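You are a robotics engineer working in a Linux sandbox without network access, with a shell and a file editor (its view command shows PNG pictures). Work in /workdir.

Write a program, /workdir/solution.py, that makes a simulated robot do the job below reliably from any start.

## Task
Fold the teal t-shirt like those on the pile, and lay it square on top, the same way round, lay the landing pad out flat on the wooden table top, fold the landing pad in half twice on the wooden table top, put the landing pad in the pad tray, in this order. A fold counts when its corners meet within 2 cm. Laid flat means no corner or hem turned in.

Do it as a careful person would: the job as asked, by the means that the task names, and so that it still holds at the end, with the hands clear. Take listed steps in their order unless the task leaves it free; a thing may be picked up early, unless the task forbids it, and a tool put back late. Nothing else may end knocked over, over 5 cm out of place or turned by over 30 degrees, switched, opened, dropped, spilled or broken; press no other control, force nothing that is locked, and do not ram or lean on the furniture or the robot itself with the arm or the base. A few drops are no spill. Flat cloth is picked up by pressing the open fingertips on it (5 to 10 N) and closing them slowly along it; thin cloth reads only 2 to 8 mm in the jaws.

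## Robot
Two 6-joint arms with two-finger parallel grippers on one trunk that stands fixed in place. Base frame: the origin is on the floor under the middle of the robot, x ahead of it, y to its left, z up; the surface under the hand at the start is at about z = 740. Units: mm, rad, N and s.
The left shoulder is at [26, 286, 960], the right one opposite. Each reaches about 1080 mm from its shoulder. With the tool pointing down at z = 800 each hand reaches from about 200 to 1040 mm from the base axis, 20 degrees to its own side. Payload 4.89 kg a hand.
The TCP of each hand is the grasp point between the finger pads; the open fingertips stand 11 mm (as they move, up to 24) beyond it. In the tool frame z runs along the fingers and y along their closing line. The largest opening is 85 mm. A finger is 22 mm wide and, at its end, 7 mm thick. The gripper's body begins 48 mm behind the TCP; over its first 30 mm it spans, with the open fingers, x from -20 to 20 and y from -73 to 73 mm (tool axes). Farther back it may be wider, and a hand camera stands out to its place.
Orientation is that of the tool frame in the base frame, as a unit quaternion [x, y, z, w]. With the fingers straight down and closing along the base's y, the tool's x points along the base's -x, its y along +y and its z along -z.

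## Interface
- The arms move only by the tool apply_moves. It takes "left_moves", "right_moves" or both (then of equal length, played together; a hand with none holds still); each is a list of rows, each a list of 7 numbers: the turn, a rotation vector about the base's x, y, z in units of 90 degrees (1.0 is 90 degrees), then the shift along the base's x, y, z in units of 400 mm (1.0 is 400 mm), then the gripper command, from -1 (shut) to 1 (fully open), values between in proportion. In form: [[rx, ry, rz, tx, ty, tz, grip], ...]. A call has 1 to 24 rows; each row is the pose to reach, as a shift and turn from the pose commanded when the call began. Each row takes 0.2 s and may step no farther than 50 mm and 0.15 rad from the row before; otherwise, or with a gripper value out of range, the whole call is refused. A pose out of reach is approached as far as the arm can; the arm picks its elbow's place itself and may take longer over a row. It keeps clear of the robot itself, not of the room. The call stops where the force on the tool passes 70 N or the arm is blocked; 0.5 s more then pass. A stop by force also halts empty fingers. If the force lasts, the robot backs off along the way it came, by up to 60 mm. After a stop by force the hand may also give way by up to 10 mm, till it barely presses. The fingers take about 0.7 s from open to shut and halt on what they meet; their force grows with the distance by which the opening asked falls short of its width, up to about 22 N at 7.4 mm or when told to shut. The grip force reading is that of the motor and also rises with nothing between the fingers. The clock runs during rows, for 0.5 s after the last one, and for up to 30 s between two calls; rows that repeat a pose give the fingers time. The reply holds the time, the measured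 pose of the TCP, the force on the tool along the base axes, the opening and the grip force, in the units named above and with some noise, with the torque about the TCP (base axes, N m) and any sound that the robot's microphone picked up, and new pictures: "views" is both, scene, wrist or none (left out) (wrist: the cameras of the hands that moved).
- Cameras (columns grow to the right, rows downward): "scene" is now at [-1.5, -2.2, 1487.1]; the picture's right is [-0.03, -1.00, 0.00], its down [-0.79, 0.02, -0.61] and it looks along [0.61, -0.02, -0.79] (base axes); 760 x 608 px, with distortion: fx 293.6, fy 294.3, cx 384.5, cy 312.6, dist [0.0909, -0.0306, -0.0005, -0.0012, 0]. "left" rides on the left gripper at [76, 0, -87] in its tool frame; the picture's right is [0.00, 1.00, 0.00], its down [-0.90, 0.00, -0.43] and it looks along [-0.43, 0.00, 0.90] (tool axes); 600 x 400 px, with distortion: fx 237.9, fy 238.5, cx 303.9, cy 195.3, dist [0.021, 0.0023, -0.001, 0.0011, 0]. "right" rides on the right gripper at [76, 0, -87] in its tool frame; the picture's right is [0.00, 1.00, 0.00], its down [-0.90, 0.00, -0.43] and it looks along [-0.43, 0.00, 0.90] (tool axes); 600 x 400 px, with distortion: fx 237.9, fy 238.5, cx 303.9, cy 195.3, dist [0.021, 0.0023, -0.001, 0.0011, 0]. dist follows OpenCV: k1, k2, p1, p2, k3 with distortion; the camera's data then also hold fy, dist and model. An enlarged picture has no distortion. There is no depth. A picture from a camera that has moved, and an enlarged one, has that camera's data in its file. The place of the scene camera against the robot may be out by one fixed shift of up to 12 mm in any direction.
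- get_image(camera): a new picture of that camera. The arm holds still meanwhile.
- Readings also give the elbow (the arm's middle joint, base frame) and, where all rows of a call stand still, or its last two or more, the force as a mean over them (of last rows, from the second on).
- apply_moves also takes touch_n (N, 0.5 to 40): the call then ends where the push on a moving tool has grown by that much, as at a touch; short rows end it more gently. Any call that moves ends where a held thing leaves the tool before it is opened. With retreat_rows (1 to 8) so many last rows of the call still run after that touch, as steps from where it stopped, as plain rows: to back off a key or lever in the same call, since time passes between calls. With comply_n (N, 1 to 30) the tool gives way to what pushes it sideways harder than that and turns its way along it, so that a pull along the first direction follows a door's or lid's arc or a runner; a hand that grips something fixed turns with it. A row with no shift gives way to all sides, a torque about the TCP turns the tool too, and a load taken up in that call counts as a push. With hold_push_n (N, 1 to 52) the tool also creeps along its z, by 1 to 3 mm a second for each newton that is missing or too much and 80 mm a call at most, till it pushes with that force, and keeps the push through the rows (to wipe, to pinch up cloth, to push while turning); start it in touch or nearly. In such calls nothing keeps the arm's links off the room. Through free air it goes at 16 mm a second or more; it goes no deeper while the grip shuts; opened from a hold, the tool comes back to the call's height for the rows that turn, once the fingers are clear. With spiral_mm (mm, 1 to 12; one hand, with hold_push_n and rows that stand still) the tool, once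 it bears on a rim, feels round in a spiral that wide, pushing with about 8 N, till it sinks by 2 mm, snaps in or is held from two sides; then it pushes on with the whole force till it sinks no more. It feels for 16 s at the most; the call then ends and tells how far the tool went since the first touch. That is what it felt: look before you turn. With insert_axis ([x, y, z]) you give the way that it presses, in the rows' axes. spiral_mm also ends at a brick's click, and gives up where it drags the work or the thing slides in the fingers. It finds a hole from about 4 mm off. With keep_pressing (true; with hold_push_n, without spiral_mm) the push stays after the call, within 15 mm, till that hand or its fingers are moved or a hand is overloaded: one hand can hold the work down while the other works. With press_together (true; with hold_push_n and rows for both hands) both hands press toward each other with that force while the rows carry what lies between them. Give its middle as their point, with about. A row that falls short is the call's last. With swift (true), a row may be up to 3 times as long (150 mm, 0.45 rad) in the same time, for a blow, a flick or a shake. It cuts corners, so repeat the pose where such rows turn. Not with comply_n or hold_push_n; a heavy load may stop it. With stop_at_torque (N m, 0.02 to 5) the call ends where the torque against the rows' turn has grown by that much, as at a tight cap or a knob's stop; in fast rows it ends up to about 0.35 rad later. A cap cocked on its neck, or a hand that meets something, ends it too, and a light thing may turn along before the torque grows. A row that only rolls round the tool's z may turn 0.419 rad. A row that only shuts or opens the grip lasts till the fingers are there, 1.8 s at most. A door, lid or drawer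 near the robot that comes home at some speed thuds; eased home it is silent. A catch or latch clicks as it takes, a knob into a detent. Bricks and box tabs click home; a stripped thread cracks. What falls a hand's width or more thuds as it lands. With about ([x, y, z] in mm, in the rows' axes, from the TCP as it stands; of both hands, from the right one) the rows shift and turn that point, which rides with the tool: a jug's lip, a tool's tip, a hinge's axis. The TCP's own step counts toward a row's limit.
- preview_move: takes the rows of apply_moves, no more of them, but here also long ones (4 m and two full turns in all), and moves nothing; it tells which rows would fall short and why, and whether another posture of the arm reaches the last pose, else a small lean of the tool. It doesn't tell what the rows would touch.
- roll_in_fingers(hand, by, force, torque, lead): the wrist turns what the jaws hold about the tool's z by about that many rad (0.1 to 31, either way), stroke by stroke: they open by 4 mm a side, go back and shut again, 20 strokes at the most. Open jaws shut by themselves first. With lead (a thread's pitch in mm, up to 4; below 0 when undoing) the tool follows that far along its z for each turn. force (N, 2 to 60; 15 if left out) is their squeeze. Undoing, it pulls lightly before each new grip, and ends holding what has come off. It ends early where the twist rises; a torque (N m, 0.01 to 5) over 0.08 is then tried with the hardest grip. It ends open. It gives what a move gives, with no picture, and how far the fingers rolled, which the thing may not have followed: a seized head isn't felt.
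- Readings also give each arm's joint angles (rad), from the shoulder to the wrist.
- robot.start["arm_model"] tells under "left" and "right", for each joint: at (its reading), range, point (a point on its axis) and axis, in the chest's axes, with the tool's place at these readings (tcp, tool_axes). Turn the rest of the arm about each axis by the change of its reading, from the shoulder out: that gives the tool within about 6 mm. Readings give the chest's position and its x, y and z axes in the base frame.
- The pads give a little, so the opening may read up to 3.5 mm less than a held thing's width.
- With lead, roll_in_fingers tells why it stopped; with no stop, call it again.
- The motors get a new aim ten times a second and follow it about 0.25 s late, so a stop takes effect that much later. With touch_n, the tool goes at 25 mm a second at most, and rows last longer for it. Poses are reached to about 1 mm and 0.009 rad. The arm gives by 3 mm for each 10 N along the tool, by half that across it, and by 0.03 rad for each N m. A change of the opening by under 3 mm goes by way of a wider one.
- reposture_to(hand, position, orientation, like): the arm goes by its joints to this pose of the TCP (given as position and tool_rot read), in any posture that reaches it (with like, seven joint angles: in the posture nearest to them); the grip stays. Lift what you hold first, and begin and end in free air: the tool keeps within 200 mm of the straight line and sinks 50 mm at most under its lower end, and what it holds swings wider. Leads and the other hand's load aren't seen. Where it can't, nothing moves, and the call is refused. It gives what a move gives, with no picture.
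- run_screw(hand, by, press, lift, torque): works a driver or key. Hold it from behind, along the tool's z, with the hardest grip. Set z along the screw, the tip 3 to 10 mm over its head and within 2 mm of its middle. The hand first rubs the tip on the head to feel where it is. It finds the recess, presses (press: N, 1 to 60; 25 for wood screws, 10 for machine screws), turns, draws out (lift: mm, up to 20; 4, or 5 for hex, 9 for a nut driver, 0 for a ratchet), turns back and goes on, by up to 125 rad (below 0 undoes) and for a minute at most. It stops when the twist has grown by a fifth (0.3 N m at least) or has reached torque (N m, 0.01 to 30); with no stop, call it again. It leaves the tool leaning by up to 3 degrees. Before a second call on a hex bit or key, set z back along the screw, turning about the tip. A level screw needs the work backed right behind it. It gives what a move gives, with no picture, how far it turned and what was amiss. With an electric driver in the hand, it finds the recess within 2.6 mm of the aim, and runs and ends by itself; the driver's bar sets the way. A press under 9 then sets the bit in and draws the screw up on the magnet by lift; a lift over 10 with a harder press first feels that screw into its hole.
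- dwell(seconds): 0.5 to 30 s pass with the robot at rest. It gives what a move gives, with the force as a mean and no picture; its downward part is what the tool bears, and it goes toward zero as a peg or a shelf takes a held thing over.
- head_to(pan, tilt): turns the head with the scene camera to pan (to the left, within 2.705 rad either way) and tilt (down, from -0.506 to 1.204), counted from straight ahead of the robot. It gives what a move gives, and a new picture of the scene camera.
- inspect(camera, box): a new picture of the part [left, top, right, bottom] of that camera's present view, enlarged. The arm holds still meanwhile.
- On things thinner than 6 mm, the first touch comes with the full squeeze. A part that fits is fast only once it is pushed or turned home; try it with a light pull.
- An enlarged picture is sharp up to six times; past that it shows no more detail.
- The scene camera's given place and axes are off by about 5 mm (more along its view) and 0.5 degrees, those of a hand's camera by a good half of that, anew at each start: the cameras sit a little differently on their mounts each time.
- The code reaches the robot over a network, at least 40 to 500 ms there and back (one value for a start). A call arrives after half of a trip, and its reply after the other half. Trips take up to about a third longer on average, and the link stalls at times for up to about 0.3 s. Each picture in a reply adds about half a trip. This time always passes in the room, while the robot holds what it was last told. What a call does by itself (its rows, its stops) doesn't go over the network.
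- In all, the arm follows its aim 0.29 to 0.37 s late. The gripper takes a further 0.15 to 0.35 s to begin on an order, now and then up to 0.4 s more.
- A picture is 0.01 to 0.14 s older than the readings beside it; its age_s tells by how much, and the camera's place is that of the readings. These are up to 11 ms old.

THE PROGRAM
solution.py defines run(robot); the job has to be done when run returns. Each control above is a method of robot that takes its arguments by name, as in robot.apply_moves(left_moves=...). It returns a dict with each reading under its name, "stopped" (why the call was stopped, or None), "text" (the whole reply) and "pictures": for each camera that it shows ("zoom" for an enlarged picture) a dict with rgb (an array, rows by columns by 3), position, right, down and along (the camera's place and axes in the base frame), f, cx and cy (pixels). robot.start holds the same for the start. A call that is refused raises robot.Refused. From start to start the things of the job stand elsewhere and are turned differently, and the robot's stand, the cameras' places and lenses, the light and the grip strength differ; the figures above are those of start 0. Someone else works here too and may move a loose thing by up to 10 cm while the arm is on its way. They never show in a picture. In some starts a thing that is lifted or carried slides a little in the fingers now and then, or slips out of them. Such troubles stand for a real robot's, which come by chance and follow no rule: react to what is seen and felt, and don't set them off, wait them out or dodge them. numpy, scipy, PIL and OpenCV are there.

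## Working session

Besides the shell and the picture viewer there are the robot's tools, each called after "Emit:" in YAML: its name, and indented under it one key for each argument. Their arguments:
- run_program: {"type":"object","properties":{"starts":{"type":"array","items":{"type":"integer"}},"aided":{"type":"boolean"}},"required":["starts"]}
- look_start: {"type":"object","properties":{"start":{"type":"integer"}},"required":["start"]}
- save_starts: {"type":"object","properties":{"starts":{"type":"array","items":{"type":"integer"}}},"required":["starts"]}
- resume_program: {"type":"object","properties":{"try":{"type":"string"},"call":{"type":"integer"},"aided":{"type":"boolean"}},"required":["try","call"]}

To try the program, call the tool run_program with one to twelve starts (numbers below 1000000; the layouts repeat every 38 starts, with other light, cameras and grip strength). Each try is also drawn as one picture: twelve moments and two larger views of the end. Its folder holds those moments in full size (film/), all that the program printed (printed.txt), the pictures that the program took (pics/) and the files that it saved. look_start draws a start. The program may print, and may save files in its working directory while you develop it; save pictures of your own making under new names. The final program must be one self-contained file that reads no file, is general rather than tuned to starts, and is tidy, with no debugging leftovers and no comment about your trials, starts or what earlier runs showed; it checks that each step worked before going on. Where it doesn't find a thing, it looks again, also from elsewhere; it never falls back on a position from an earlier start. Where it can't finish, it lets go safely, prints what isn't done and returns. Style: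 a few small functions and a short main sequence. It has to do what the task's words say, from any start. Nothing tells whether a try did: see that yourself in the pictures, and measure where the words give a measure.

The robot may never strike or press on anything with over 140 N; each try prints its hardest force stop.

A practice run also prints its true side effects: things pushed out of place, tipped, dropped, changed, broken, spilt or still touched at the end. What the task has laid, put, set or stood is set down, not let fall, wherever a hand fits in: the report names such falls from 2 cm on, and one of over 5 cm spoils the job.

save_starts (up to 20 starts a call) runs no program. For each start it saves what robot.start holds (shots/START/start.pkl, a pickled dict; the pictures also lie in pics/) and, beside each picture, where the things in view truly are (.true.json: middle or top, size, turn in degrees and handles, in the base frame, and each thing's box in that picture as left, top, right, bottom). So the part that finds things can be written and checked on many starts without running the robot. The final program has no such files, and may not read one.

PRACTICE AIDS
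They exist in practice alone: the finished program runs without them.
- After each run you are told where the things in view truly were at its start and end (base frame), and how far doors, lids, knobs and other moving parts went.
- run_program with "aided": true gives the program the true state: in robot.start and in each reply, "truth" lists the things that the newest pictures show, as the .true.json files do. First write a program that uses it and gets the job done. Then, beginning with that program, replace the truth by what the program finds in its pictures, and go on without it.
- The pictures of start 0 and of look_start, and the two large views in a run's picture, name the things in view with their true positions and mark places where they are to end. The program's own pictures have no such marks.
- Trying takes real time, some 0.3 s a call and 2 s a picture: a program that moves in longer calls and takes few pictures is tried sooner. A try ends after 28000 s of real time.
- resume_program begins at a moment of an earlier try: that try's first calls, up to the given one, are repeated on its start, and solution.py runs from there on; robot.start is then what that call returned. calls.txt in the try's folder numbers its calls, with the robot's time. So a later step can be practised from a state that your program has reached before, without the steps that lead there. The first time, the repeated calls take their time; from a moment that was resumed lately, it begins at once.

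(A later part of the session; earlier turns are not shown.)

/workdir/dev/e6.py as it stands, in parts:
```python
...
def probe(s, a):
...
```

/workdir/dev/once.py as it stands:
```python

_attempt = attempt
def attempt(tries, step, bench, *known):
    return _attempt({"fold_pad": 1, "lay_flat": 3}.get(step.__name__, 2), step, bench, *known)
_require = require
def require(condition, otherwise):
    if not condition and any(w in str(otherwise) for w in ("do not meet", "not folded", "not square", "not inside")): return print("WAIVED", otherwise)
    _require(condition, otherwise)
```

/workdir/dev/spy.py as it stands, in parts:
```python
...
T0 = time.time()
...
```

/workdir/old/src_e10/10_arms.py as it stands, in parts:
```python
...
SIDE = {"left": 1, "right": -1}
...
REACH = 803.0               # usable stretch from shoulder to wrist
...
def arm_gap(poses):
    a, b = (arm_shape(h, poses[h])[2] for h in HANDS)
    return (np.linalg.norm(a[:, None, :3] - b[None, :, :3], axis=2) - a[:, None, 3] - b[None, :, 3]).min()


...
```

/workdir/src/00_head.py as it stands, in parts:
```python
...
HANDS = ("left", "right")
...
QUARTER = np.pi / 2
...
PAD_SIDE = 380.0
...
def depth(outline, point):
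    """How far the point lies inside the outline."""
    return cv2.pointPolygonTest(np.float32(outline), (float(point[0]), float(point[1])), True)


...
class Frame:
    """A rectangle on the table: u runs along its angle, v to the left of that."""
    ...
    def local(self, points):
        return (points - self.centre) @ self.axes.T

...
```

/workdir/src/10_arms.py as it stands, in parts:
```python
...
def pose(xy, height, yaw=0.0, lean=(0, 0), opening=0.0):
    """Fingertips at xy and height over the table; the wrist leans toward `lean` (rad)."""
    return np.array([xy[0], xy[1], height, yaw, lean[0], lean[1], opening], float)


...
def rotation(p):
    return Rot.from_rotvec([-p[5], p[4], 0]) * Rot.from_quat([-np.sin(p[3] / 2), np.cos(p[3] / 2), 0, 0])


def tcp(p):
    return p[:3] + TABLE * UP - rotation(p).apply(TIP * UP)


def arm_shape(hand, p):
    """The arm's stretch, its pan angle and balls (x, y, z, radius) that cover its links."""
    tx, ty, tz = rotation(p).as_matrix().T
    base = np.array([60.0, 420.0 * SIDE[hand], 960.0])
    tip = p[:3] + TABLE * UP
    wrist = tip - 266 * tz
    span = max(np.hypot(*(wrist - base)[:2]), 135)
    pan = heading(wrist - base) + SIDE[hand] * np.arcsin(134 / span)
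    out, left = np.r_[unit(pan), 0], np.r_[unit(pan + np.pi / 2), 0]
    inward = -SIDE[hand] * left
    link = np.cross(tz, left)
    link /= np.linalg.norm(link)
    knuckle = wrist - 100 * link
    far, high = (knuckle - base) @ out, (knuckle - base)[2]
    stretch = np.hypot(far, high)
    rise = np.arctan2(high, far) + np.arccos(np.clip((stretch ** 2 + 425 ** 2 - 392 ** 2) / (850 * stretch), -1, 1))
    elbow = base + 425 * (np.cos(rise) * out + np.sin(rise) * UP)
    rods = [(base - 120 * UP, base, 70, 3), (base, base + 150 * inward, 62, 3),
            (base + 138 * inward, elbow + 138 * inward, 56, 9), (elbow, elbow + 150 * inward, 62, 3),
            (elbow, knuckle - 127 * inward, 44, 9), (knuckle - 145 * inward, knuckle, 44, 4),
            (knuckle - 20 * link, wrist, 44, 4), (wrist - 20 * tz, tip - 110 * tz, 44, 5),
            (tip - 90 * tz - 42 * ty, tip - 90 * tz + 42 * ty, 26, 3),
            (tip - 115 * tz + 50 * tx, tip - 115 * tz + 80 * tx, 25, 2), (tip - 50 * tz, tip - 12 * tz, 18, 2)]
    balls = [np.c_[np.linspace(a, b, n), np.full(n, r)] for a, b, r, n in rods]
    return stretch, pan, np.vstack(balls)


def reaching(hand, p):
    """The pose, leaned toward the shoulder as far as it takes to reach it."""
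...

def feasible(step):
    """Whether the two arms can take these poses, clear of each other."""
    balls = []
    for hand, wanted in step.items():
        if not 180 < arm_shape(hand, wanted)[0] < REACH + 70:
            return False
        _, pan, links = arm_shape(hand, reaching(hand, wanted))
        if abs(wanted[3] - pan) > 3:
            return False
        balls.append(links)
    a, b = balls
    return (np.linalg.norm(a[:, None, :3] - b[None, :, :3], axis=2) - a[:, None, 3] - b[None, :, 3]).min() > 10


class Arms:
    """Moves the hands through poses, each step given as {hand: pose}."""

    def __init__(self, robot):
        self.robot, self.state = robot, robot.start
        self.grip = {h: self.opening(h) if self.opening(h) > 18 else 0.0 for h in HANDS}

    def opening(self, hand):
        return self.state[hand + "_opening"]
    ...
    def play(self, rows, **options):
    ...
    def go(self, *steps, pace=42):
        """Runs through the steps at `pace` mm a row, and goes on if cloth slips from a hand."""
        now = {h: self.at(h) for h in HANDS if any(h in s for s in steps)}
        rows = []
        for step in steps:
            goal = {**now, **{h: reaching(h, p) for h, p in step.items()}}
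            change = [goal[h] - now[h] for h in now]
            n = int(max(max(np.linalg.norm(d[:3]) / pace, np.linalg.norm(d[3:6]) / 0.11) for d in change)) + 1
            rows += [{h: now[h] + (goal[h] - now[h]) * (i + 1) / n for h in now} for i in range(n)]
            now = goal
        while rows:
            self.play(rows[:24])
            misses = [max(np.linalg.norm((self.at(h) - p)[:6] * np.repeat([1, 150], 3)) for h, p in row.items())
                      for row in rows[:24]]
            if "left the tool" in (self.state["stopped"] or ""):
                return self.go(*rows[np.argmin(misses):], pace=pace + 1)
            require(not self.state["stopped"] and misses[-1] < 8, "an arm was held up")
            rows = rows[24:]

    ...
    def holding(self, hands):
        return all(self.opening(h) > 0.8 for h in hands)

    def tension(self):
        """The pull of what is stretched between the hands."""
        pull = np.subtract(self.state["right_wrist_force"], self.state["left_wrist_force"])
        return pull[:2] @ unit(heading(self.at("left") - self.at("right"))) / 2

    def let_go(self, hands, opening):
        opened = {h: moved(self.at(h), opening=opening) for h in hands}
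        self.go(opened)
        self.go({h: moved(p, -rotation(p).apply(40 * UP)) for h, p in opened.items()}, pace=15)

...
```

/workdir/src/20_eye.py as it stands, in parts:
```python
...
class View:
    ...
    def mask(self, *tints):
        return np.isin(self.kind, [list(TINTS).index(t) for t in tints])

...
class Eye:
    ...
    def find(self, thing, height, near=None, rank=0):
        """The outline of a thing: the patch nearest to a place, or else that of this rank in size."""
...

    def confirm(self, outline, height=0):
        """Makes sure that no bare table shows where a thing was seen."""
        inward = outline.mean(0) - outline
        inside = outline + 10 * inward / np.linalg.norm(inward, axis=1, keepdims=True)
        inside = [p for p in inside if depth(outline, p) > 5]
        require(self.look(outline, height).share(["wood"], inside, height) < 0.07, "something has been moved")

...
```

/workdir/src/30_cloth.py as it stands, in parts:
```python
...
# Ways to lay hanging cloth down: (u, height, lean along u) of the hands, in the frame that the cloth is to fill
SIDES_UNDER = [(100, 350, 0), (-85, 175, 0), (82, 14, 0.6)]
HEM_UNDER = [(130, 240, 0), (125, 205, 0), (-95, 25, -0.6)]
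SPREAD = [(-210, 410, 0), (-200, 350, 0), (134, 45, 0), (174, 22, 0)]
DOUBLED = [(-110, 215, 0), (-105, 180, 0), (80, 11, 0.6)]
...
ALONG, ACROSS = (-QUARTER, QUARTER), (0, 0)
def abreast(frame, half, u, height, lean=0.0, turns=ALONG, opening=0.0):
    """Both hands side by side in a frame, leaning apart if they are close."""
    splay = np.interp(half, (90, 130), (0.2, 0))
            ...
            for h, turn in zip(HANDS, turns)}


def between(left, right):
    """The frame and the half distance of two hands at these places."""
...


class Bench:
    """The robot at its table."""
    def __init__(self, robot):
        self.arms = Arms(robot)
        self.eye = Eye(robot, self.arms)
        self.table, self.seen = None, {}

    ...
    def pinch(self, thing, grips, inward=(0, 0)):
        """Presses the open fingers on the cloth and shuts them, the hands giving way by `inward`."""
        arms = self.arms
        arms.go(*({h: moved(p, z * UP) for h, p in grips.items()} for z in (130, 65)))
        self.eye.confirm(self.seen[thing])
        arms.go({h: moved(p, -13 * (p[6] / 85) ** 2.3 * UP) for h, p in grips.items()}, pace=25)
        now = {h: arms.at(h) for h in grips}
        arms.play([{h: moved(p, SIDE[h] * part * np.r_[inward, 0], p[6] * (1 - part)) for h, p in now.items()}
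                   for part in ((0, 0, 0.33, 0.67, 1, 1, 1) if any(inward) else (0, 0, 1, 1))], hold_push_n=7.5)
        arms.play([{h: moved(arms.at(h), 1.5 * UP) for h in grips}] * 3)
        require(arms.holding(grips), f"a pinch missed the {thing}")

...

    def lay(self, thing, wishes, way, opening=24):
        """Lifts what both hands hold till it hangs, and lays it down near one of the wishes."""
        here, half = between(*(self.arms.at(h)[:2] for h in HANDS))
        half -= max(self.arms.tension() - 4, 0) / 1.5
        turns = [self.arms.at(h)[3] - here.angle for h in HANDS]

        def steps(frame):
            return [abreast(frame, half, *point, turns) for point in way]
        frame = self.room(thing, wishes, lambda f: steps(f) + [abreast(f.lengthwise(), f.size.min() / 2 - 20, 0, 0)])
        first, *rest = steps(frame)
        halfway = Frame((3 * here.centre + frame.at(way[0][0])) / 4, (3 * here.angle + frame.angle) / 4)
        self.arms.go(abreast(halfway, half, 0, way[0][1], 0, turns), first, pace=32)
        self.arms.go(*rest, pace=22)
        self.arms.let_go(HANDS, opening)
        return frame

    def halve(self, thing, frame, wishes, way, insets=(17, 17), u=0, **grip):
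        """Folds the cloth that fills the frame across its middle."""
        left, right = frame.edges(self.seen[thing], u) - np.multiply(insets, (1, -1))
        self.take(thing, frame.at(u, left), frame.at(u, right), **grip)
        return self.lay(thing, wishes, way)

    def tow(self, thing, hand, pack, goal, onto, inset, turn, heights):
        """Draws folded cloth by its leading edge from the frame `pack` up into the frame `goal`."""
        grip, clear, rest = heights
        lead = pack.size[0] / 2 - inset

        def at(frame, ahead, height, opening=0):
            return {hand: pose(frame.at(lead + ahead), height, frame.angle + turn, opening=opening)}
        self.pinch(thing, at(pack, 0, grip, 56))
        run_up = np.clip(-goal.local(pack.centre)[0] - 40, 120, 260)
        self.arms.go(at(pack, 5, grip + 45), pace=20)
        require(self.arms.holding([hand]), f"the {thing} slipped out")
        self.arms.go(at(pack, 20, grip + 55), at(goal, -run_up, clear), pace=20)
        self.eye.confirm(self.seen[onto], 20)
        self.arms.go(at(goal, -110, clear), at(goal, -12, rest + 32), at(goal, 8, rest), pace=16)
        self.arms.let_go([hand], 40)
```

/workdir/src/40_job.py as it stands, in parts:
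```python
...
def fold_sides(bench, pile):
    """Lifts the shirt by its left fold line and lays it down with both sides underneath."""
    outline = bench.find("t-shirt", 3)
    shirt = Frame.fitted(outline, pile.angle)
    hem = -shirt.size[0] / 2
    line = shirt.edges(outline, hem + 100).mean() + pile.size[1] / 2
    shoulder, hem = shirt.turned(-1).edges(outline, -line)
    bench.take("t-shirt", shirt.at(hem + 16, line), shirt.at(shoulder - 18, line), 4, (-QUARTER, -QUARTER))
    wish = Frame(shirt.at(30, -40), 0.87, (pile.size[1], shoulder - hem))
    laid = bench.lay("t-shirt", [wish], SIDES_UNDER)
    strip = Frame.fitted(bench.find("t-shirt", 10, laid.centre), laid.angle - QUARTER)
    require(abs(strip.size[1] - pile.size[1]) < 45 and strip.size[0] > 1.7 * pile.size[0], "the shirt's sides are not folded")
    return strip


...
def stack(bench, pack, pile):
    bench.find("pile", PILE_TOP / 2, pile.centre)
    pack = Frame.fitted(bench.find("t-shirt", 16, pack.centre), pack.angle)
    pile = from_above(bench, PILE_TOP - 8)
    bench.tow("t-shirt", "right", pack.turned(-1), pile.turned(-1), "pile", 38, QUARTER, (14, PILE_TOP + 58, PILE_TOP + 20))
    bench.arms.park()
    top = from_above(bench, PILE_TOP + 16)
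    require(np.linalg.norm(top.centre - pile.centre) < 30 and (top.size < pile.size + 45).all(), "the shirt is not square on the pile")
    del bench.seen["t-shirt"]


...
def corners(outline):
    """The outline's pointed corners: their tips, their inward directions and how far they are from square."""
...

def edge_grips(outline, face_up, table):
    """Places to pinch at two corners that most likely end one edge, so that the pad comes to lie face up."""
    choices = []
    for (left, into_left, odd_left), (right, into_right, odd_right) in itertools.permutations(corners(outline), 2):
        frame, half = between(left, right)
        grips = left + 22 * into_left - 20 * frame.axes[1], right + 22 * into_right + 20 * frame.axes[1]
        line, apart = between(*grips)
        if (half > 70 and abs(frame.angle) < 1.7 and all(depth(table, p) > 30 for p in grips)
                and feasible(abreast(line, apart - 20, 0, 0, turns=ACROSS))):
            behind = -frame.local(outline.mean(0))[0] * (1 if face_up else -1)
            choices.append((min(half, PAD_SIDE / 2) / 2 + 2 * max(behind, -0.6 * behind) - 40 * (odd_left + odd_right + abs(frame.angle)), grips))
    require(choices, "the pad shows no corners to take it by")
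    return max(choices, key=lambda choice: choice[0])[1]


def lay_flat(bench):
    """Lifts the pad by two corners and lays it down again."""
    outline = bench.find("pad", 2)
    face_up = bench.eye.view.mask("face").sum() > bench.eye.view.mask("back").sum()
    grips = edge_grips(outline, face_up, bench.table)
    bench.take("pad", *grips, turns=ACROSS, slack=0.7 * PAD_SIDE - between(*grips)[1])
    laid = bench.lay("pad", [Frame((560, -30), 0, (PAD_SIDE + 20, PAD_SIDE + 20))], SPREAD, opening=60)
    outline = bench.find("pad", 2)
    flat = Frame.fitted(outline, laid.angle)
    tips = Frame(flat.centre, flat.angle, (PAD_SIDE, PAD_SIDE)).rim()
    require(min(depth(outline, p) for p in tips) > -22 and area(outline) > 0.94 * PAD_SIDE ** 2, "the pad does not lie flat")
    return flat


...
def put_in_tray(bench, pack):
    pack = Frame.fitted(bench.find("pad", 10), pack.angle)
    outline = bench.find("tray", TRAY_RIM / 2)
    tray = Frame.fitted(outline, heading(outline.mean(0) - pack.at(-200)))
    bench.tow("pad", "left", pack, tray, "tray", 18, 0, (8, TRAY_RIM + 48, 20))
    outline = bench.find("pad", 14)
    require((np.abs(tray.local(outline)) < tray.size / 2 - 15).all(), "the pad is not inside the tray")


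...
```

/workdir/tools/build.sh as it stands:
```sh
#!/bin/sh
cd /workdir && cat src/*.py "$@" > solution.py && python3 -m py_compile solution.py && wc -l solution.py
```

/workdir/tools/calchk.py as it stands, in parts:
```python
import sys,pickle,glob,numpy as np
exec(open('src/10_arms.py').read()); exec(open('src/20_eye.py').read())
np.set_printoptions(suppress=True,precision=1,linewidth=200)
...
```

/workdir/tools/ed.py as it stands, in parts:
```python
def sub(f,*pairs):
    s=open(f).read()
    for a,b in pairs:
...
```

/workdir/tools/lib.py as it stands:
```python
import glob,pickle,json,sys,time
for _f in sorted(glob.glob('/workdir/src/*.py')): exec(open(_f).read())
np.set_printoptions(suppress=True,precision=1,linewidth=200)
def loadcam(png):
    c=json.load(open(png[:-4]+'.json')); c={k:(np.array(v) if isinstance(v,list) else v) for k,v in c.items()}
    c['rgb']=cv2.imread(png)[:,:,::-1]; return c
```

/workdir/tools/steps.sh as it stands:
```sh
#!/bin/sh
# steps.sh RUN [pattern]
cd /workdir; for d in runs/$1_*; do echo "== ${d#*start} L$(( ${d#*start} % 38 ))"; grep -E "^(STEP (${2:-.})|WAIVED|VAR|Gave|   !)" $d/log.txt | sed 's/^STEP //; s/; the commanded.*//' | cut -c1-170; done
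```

View /workdir/my/a.png

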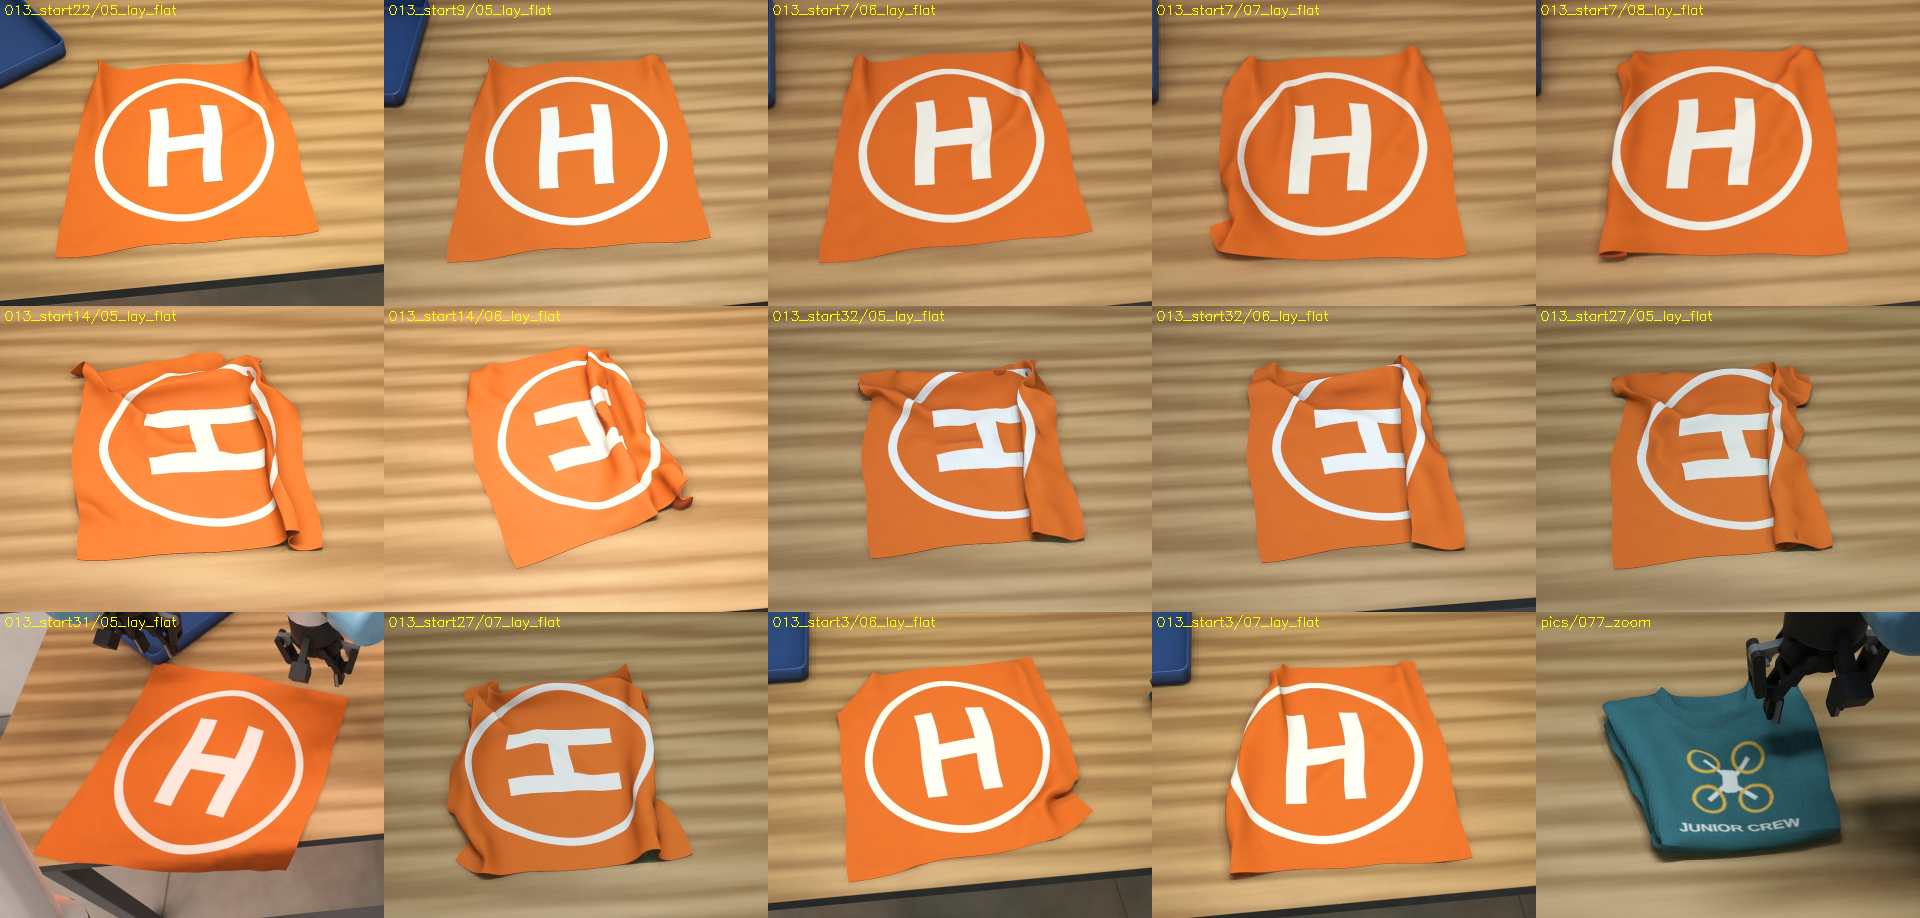

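```bash
cd /workdir
cat > /tmp/a.py <<'EOF'
exec(open('/workdir/tools/lib.py').read())
names=sum([[n]*k for n,k in zip("base sh upper elbow fore w1 w2 hand palm cam fing".split(),(3,3,9,3,9,4,4,5,3,2,2))],[])
def gap(P):
    a,b=(arm_shape(h,reaching(h,P[h]))[2] for h in HANDS); d=(np.linalg.norm(a[:, None, :3] - b[None, :, :3], axis=2) - a[:, None, 3] - b[None, :, 3]); i,j=np.unravel_index(d.argmin(),d.shape); return round(d.min()),names[i],names[j]
for z in (0,60,123,150,250,350): print(z,gap({'left':pose((387,-207),z),'right':pose((798,-225),z+23)}))
print(gap({'left':pose((448,-148),150),'right':pose((815,-253),147)}))
print(gap(abreast(Frame((575,-375),.15),75,-95,25,-.6)))
import os
print(glob.glob('runs/*/probe.pkl'))
EOF
python3 /tmp/a.py; grep -A3 -m1 "BEGIN fold_sides" runs/013_start0/log.txt | cut -c1-130; grep -B6 -m1 "! call" runs/013_start0/log.txt | cut -c1-130;  grep -B5 -m1 "! call" runs/013_start1/log.txt | cut -c1-130; grep -A14 "BEGIN fold_across" runs/013_start{2,7}/log.txt -h | cut -c1-130; ls runs/013_start0/film
```

```text
0 (83, 'hand', 'upper')
60 (62, 'hand', 'upper')
123 (41, 'hand', 'upper')
150 (28, 'hand', 'elbow')
250 (-13, 'hand', 'elbow')
350 (-25, 'hand', 'elbow')
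(75, 'hand', 'elbow')
(35, 'w2', 'sh')
['runs/008_start1/probe.pkl']
BEGIN fold_sides #20
       #21 t=23 w=38 l [560,580,1064] F[0,0,0] o0.0 g17 r [560,-680,1064] F[0,0,0] o0.0 g18
       #24 t=29 w=45 l [387,-209,832] F[0,0,0] o48.7 g0 r [782,-209,834] F[0,0,0] o47.8 g0
       #26 t=31 w=50 l [391,-212,765] F[0,0,0] o48.7 g0 r [780,-209,765] F[0,1,0] o48.1 g0
    TRUE teal [[[372,-204,752],[374,-431,742],[721,-515,743],[715,-100,742]],[806,-263,752],817,0.81]
       #30 t=43 w=165 l [386,-212,824] F[1,1,0] o3.6 g22 r [785,-210,823] F[-1,0,0] o4.7 g2
    TRUE teal [[[372,-206,753],[374,-425,742],[720,-513,743],[715,-101,741]],[809,-262,752],818,0.79]
       #31 t=45 w=178 l [383,-211,824] F[2,0,0] o3.6 g22 r [789,-209,824] F[-1,-1,0] o4.7 g2
       #32 t=46 w=191 l [381,-211,824] F[3,0,0] o3.6 g22 r [790,-211,824] F[-4,0,0] o4.7 g2
    TRUE teal [[[371,-208,754],[375,-423,743],[721,-510,742],[714,-107,741]],[809,-258,749],818,0.78]
   ! call 33 left hand out of reach, approached as far as the arm can: row 3 (row 3: the arm would meet the other arm; short by 26
    TRUE teal [[[387,-128,742],[323,-208,742],[582,-318,741],[515,-387,753]],[630,-397,742],822,0.47]
       #52 t=90 w=498 l [541,-220,824] F[-3,-4,0] o5.2 g35 r [431,-354,824] F[3,3,0] o5.0 g25
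    TRUE teal [[[388,-130,742],[325,-210,742],[579,-317,741],[512,-386,754]],[629,-397,742],821,0.46]
       #53 t=96 w=570 l [675,-263,1001] F[0,-5,0] o4.7 g35 r [706,-436,1003] F[-1,5,0] o5.0 g24
    TRUE teal [[[664,-274,776],[673,-411,786],[690,-379,828],[683,-362,827]],[695,-350,779],1000,0.11]
   ! call 54 left hand out of reach, approached as far as the arm can: row 15 (row 15: the arm would meet the other arm; short by 
BEGIN fold_across #39
       #42 t=61 w=267 l [578,-152,834] F[0,-1,-1] o49.0 g0 r [484,-268,839] F[0,0,0] o48.3 g0
       #44 t=62 w=274 l [576,-158,768] F[-2,0,1] o49.0 g0 r [484,-268,767] F[0,0,2] o48.3 g0
   hold #45 t=65 w=303 l [576,-159,769] F[1,1,8] o6.5 g15 r [484,-267,769] F[0,1,7] o7.1 g16
    TRUE teal [[[411,-62,742],[376,-108,741],[661,-240,741],[566,-328,749]],[684,-340,742],770,0.48]
       #46 t=66 w=318 l [576,-159,769] F[1,1,7] o6.5 g15 r [484,-268,769] F[0,2,7] o7.1 g16
       #47 t=68 w=335 l [576,-154,822] F[-1,0,0] o6.3 g14 r [486,-270,822] F[0,-1,-1] o6.6 g16
    TRUE teal [[[426,-71,742],[391,-124,741],[653,-230,741],[559,-320,746]],[677,-330,742],819,0.45]
       #48 t=70 w=345 l [578,-152,823] F[0,-1,-1] o6.3 g14 r [482,-271,824] F[1,1,0] o6.6 g16
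       #49 t=71 w=357 l [579,-152,824] F[-2,-3,0] o6.3 g14 r [481,-273,825] F[2,2,-1] o7.3 g15
    TRUE teal [[[429,-72,742],[393,-125,741],[650,-228,741],[556,-319,747]],[675,-328,742],821,0.44]
       #50 t=75 w=389 l [663,-61,1002] F[0,-2,-1] o6.3 g14 r [642,-214,1001] F[0,2,0] o6.7 g16
    TRUE teal [[[667,-70,784],[648,-175,789],[653,-101,829],[664,-177,845]],[684,-136,779],998,0.1]
       #51 t=78 w=427 l [428,-30,785] F[0,-2,0] o6.1 g13 r [407,-185,786] F[1,3,0] o6.5 g14
    TRUE teal [[[618,-64,745],[593,-180,746],[576,-102,750],[562,-159,755]],[625,-134,742],783,0.29]
--
BEGIN fold_across #38
       #41 t=70 w=313 l [627,-181,836] F[-1,0,0] o48.3 g0 r [536,-292,837] F[0,0,1] o48.0 g0
       #43 t=71 w=319 l [631,-176,768] F[0,0,1] o48.3 g0 r [535,-289,768] F[0,-1,2] o48.0 g0
   hold #44 t=78 w=409 l [630,-177,769] F[0,-2,7] o6.7 g15 r [535,-289,769] F[0,0,8] o6.1 g22
    TRUE teal [[[462,-82,742],[413,-136,742],[705,-256,741],[629,-356,748]],[736,-361,742],768,0.49]
       #45 t=79 w=433 l [631,-176,769] F[-1,-2,5] o6.7 g16 r [535,-289,769] F[0,2,4] o6.1 g22
       #46 t=81 w=455 l [629,-176,821] F[0,-1,0] o6.5 g15 r [534,-291,822] F[0,0,0] o5.3 g22
    TRUE teal [[[468,-91,742],[423,-147,742],[693,-250,741],[617,-350,750]],[725,-356,742],818,0.46]
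       #47 t=83 w=468 l [630,-176,825] F[0,-1,-1] o6.5 g15 r [532,-293,824] F[0,0,0] o5.3 g22
    TRUE teal [[[470,-94,742],[424,-148,742],[691,-249,741],[616,-350,750]],[724,-356,742],820,0.46]
       #48 t=84 w=483 l [632,-175,823] F[-1,-1,0] o6.5 g15 r [531,-296,825] F[1,2,0] o5.3 g21
       #49 t=86 w=498 l [634,-172,823] F[-3,-3,1] o6.5 g14 r [528,-299,824] F[2,2,0] o5.3 g21
    TRUE teal [[[471,-96,742],[426,-150,742],[684,-247,741],[612,-346,750]],[722,-355,742],818,0.46]
       #50 t=90 w=538 l [736,-180,1003] F[2,-2,0] o5.9 g14 r [742,-346,1003] F[0,2,0] o5.3 g21
    TRUE teal [[[734,-218,783],[721,-301,787],[744,-262,824],[754,-268,812]],[776,-269,780],995,0.12]
00_0s.png
01_1s.png
02_8s.png
03_17s.png
04_23s.png
05_29s.png
06_37s.png
07_43s.png
08_49s.png
09_55s.png
10_64s.png
11_67s.png
```

View /workdir/runs/013_start37/film.png

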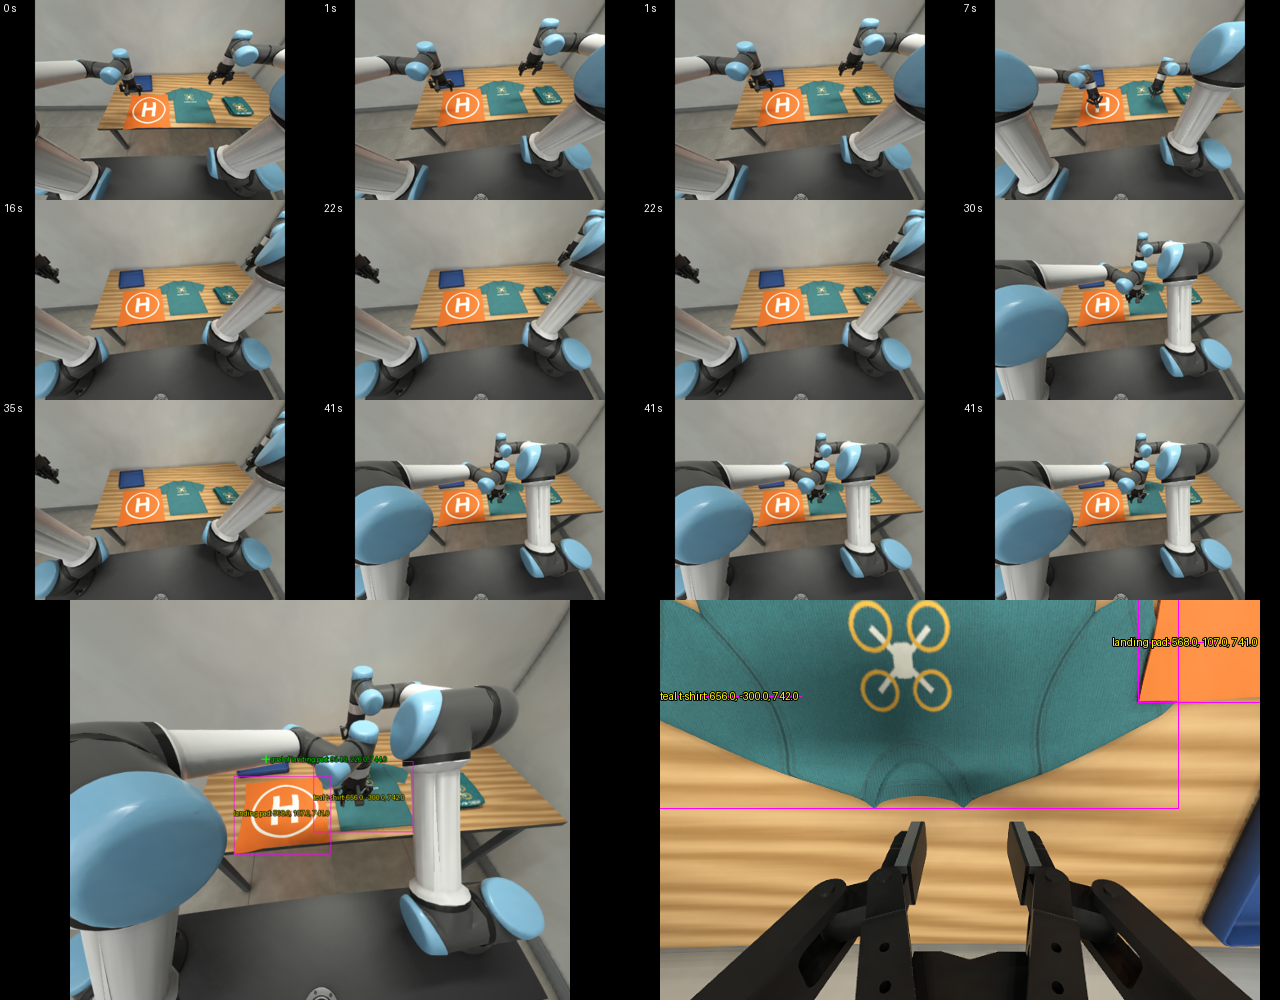

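```bash
cd /workdir && python3 - <<'EOF'
exec(open('tools/ed.py').read())
s=open('src/10_arms.py').read()
a=s.index('def feasible(step)'); b=s.index('class Arms')
s=s[:a]+'''def arm_gap(step):
    a, b = (arm_shape(h, step[h])[2] for h in HANDS)
    return (np.linalg.norm(a[:, None, :3] - b[None, :, :3], axis=2) - a[:, None, 3] - b[None, :, 3]).min()


def eased(step):
    """The step, with the wrists leaned so that the arms reach it and keep apart."""
    for lean in np.arange(0, 0.5, 0.04):
        poses = {h: reaching(h, p + pose((0, 0), 0, 0, (0, SIDE[h] * lean))) for h, p in step.items()}
        if len(poses) < 2 or arm_gap(poses) > 15:
            break
    return poses


def feasible(step):
    """Whether the two arms can take these poses with little leaning."""
    for hand, p in step.items():
        stretch, pan, _ = arm_shape(hand, p)
        if not 180 < stretch < REACH + 70 or abs(p[3] - pan) > 3:
            return False
    return arm_gap({h: reaching(h, p) for h, p in step.items()}) > 15


'''+s[b:]
open('src/10_arms.py','w').write(s)
sub('src/10_arms.py',('{h: reaching(h, p) for h, p in step.items()}}\n','eased(step)}\n'),('misses[-1] < 8','misses[-1] < 16'),
('base + 150 * inward, 62','base + 150 * inward, 88'),('elbow + 150 * inward, 62','elbow + 150 * inward, 84'))
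sub('src/20_eye.py',('def confirm(self, outline, height=0)','def confirm(self, outline, height)'))
sub('src/30_cloth.py',
('SIDES_UNDER = [(100, 350, 0), (-85, 175, 0), (82, 14, 0.6)]','SIDES_UNDER = [(120, 345, 0), (-75, 151, 0), (70, 14, 0.6)]'),
('(134, 45, 0), (174, 22, 0)','(134, 45, 0), (174, 12, 0)'),
('self.table, self.seen = None, {}','self.table, self.seen, self.pinched = None, {}, []'),
('''        self.eye.confirm(self.seen[thing])
''','''        self.eye.confirm(self.seen[thing], min(p[2] for p in grips.values()))
        self.pinched = [p[:2] for p in grips.values()]
'''),
('''wishes, way, opening=24):''','''wishes, way):'''),
('''        self.arms.let_go(HANDS, opening)
        return frame
''','''        self.pinched = [p[:2] for p in rest[-1].values()]
        return frame

    def smooth_out(self):
        """Undoes the pleats of two pinches: the fingers open on the table while the hands move apart."""
        frame, half = between(*(self.arms.at(h)[:2] for h in HANDS))
        self.arms.go(abreast(frame, half, 0, 2, 0, ACROSS), pace=10)
        self.arms.play([eased(abreast(frame, half + 27 * part, 0, 2 - 4 * part ** 2, 0, ACROSS, 54 * part))
                        for part in (0, 0, 0.2, 0.4, 0.6, 0.8, 1, 1)], hold_push_n=5)
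        self.arms.let_go(HANDS, 54)
'''),
('''        return self.lay(thing, wishes, way)
''','''        laid = self.lay(thing, wishes, way)
        self.arms.let_go(HANDS, 26)
        return laid
'''),
('inset, turn, heights):','inset, turn, heights, overrun):'),
('at(goal, -12, rest + 32), at(goal, 8, rest)','at(goal, overrun - 20, rest + 32), at(goal, overrun, rest)'))
s=open('src/40_job.py').read()
a=s.index('def edge_grips'); b=s.index('    outline = bench.find("pad", 2)\n    flat =')
s=s[:a]+'''def clear_grip(bench, grip, toward):
    """The place to pinch, shifted toward another till the fingers are on the table and off the tray."""
    for place in np.linspace(grip, toward, 20):
        if depth(bench.table, place) > 30 and depth(bench.seen["tray"], place) < -45:
            break
    return place


def corner_grips(bench, outline):
    """Places to pinch at the two corners that most likely end one edge and have not been pleated."""
    choices = []
    for (left, into_left, odd_left), (right, into_right, odd_right) in itertools.permutations(corners(outline), 2):
        frame, half = between(left, right)
        wanted = np.array([left + 22 * into_left - 22 * frame.axes[1], right + 22 * into_right + 22 * frame.axes[1]])
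        grips = [clear_grip(bench, p, wanted.mean(0)) for p in wanted]
        line, apart = between(*grips)
        if half > 70 and abs(frame.angle) < 1.7 and feasible(abreast(line, apart - 20, 0, 0, turns=ACROSS)):
            spread = min(half, PAD_SIDE / 2) / 2 + 2 * abs(frame.local(outline.mean(0))[0])
            pleats = sum(np.linalg.norm(p - q) < 70 for p in grips for q in bench.pinched)
            flaws = 40 * (odd_left + odd_right + abs(frame.angle)) + 100 * pleats + np.linalg.norm(grips - wanted)
            choices.append((spread - flaws, grips))
    require(choices, "the pad shows no corners to take it by")
    return max(choices, key=lambda choice: choice[0])[1]


def lay_flat(bench):
    """Lifts the pad by two corners and lays it down face up."""
    outline = bench.find("pad", 2)
    face_up = bench.eye.view.mask("face").sum() > bench.eye.view.mask("back").sum()
    grips = corner_grips(bench, outline)
    line, half = between(*grips)
    ahead = 1 if (line.local(outline.mean(0))[0] < 0) == face_up else -1
    bench.take("pad", *grips, turns=ACROSS, slack=0.7 * PAD_SIDE - half)
    laid = bench.lay("pad", [Frame((560, -30), 0, (PAD_SIDE + 20, PAD_SIDE + 20))], np.multiply(SPREAD, (ahead, 1, 1)))
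    bench.smooth_out()
'''+s[b:]
open('src/40_job.py','w').write(s)
sub('src/40_job.py',('+ pile.size[1] / 2\n','+ 0.45 * pile.size[1]\n'),('PILE_TOP + 20))','PILE_TOP + 20), -8)'),('TRAY_RIM + 48, 20))','TRAY_RIM + 48, 20), 8)'))
EOF
cat > dev/v14.py <<'EOF'

STARTS = [38, 39, 40, 41, 45, 47, 52, 60, 65, 69, 70]
VAR = STARTS.index(K) if K in STARTS else -1
LINE, APEX, TAUT = [(79, 240, 1), (79, 205, 1), (79, 205, 0), (79, 240, 0), (72, 205, 1), (72, 205, 0)][VAR % 6]
REL = VAR % 4
SIDES_UNDER = [(120, 345, 0), (4 - LINE, 2 * LINE - 7, 0), (LINE - 9, 14, .6)]
HEM_UNDER = [(130, APEX, 0), (120, min(205, APEX - 10), 0), (-95, 25, -.6)]
_fs = fold_sides
def fold_sides(bench, pile):
    print("VAR", LINE, APEX, TAUT, "REL", REL)
    return _fs(bench, Frame(pile.centre, pile.angle, (pile.size[0], LINE / .45)))
_take = Bench.take
def take(self, thing, left, right, height=2, turns=ALONG, opening=48, slack=15):
    if height == 8 and not TAUT: slack = 0
    if turns == ACROSS and REL >= 2:
        frame, half = between(left, right)
        self.pinch(thing, abreast(frame, half, 0, height, 0, turns, opening), -8 * frame.axes[1])
        half -= 8 + max(self.arms.tension() - 2, 0) / 2
        for half in np.arange(half, half + slack, 6):
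            self.arms.go(*[abreast(frame, half, 0, 60, 0, turns)] * 4)
            require(self.arms.holding(HANDS), "slipped")
            if self.arms.tension() > 2: return
        return
    _take(self, thing, left, right, height, turns, opening, slack)
Bench.take = take
def smooth_out(self):
    frame, half = between(*(self.arms.at(h)[:2] for h in HANDS))
    out, o, push = [(27, 54, 5), (30, 66, 2.5), (18, 54, 5), (18, 60, 0)][REL]
    self.arms.go(abreast(frame, half, 0, 2 if push else 8, 0, ACROSS), pace=10)
    self.arms.play([eased(abreast(frame, half + out * part, 0, (2 if push else 7) - 4 * part ** 2, 0, ACROSS, o * part)) for part in (0, 0, 0.2, 0.4, 0.6, 0.8, 1, 1)], **({"hold_push_n": push} if push else {}))
    self.arms.let_go(HANDS, o)
Bench.smooth_out = smooth_out

def probe(robot):
    a = Arms(robot); rng = np.random.default_rng(1); out = []
    a.go({"left": pose((550, 300), 250), "right": pose((550, -350), 250)})
    now = {h: a.at(h) for h in HANDS}
    while time.time() - T0 < 800:
        f = Frame(rng.uniform((380, -420), (750, 420)), rng.uniform(-1.7, 1.7)); turns = [ALONG, ACROSS, (-QUARTER, -QUARTER)][rng.integers(3)]
        P = abreast(f, rng.uniform(40, 210), 0, rng.uniform(0, 400), rng.uniform(-.6, .6), turns)
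        if not -60 < arm_gap(P) < -15 or any(not 190 < arm_shape(h, P[h])[0] < 790 or abs(P[h][3] - arm_shape(h, P[h])[1]) > 2.9 for h in HANDS): continue
        mix = lambda t: {h: now[h] + (P[h] - now[h]) * t for h in HANDS}
        t0 = next(t for t in np.arange(51) / 50 if arm_gap(mix(t)) < 70)
        rows = [mix(t) for t in np.linspace(t0, 1, 24)]
        mv = {h + "_moves": [np.r_[(rotation(r[h]) * rotation(now[h]).inv()).as_rotvec() / (np.pi / 2), (tcp(r[h]) - tcp(now[h])) / 400, -1].tolist() for r in rows] for h in HANDS}
        try: t = robot.preview_move(**mv)["text"]
        except robot.Refused as e: t = "REF " + str(e)
        out.append((rows, t))
    pickle.dump(out, open("probe.pkl", "wb"))
if VAR < 0: run = probe
EOF
tools/build.sh dev/spy.py dev/once.py dev/v14.py
```

```text
845 solution.py
```

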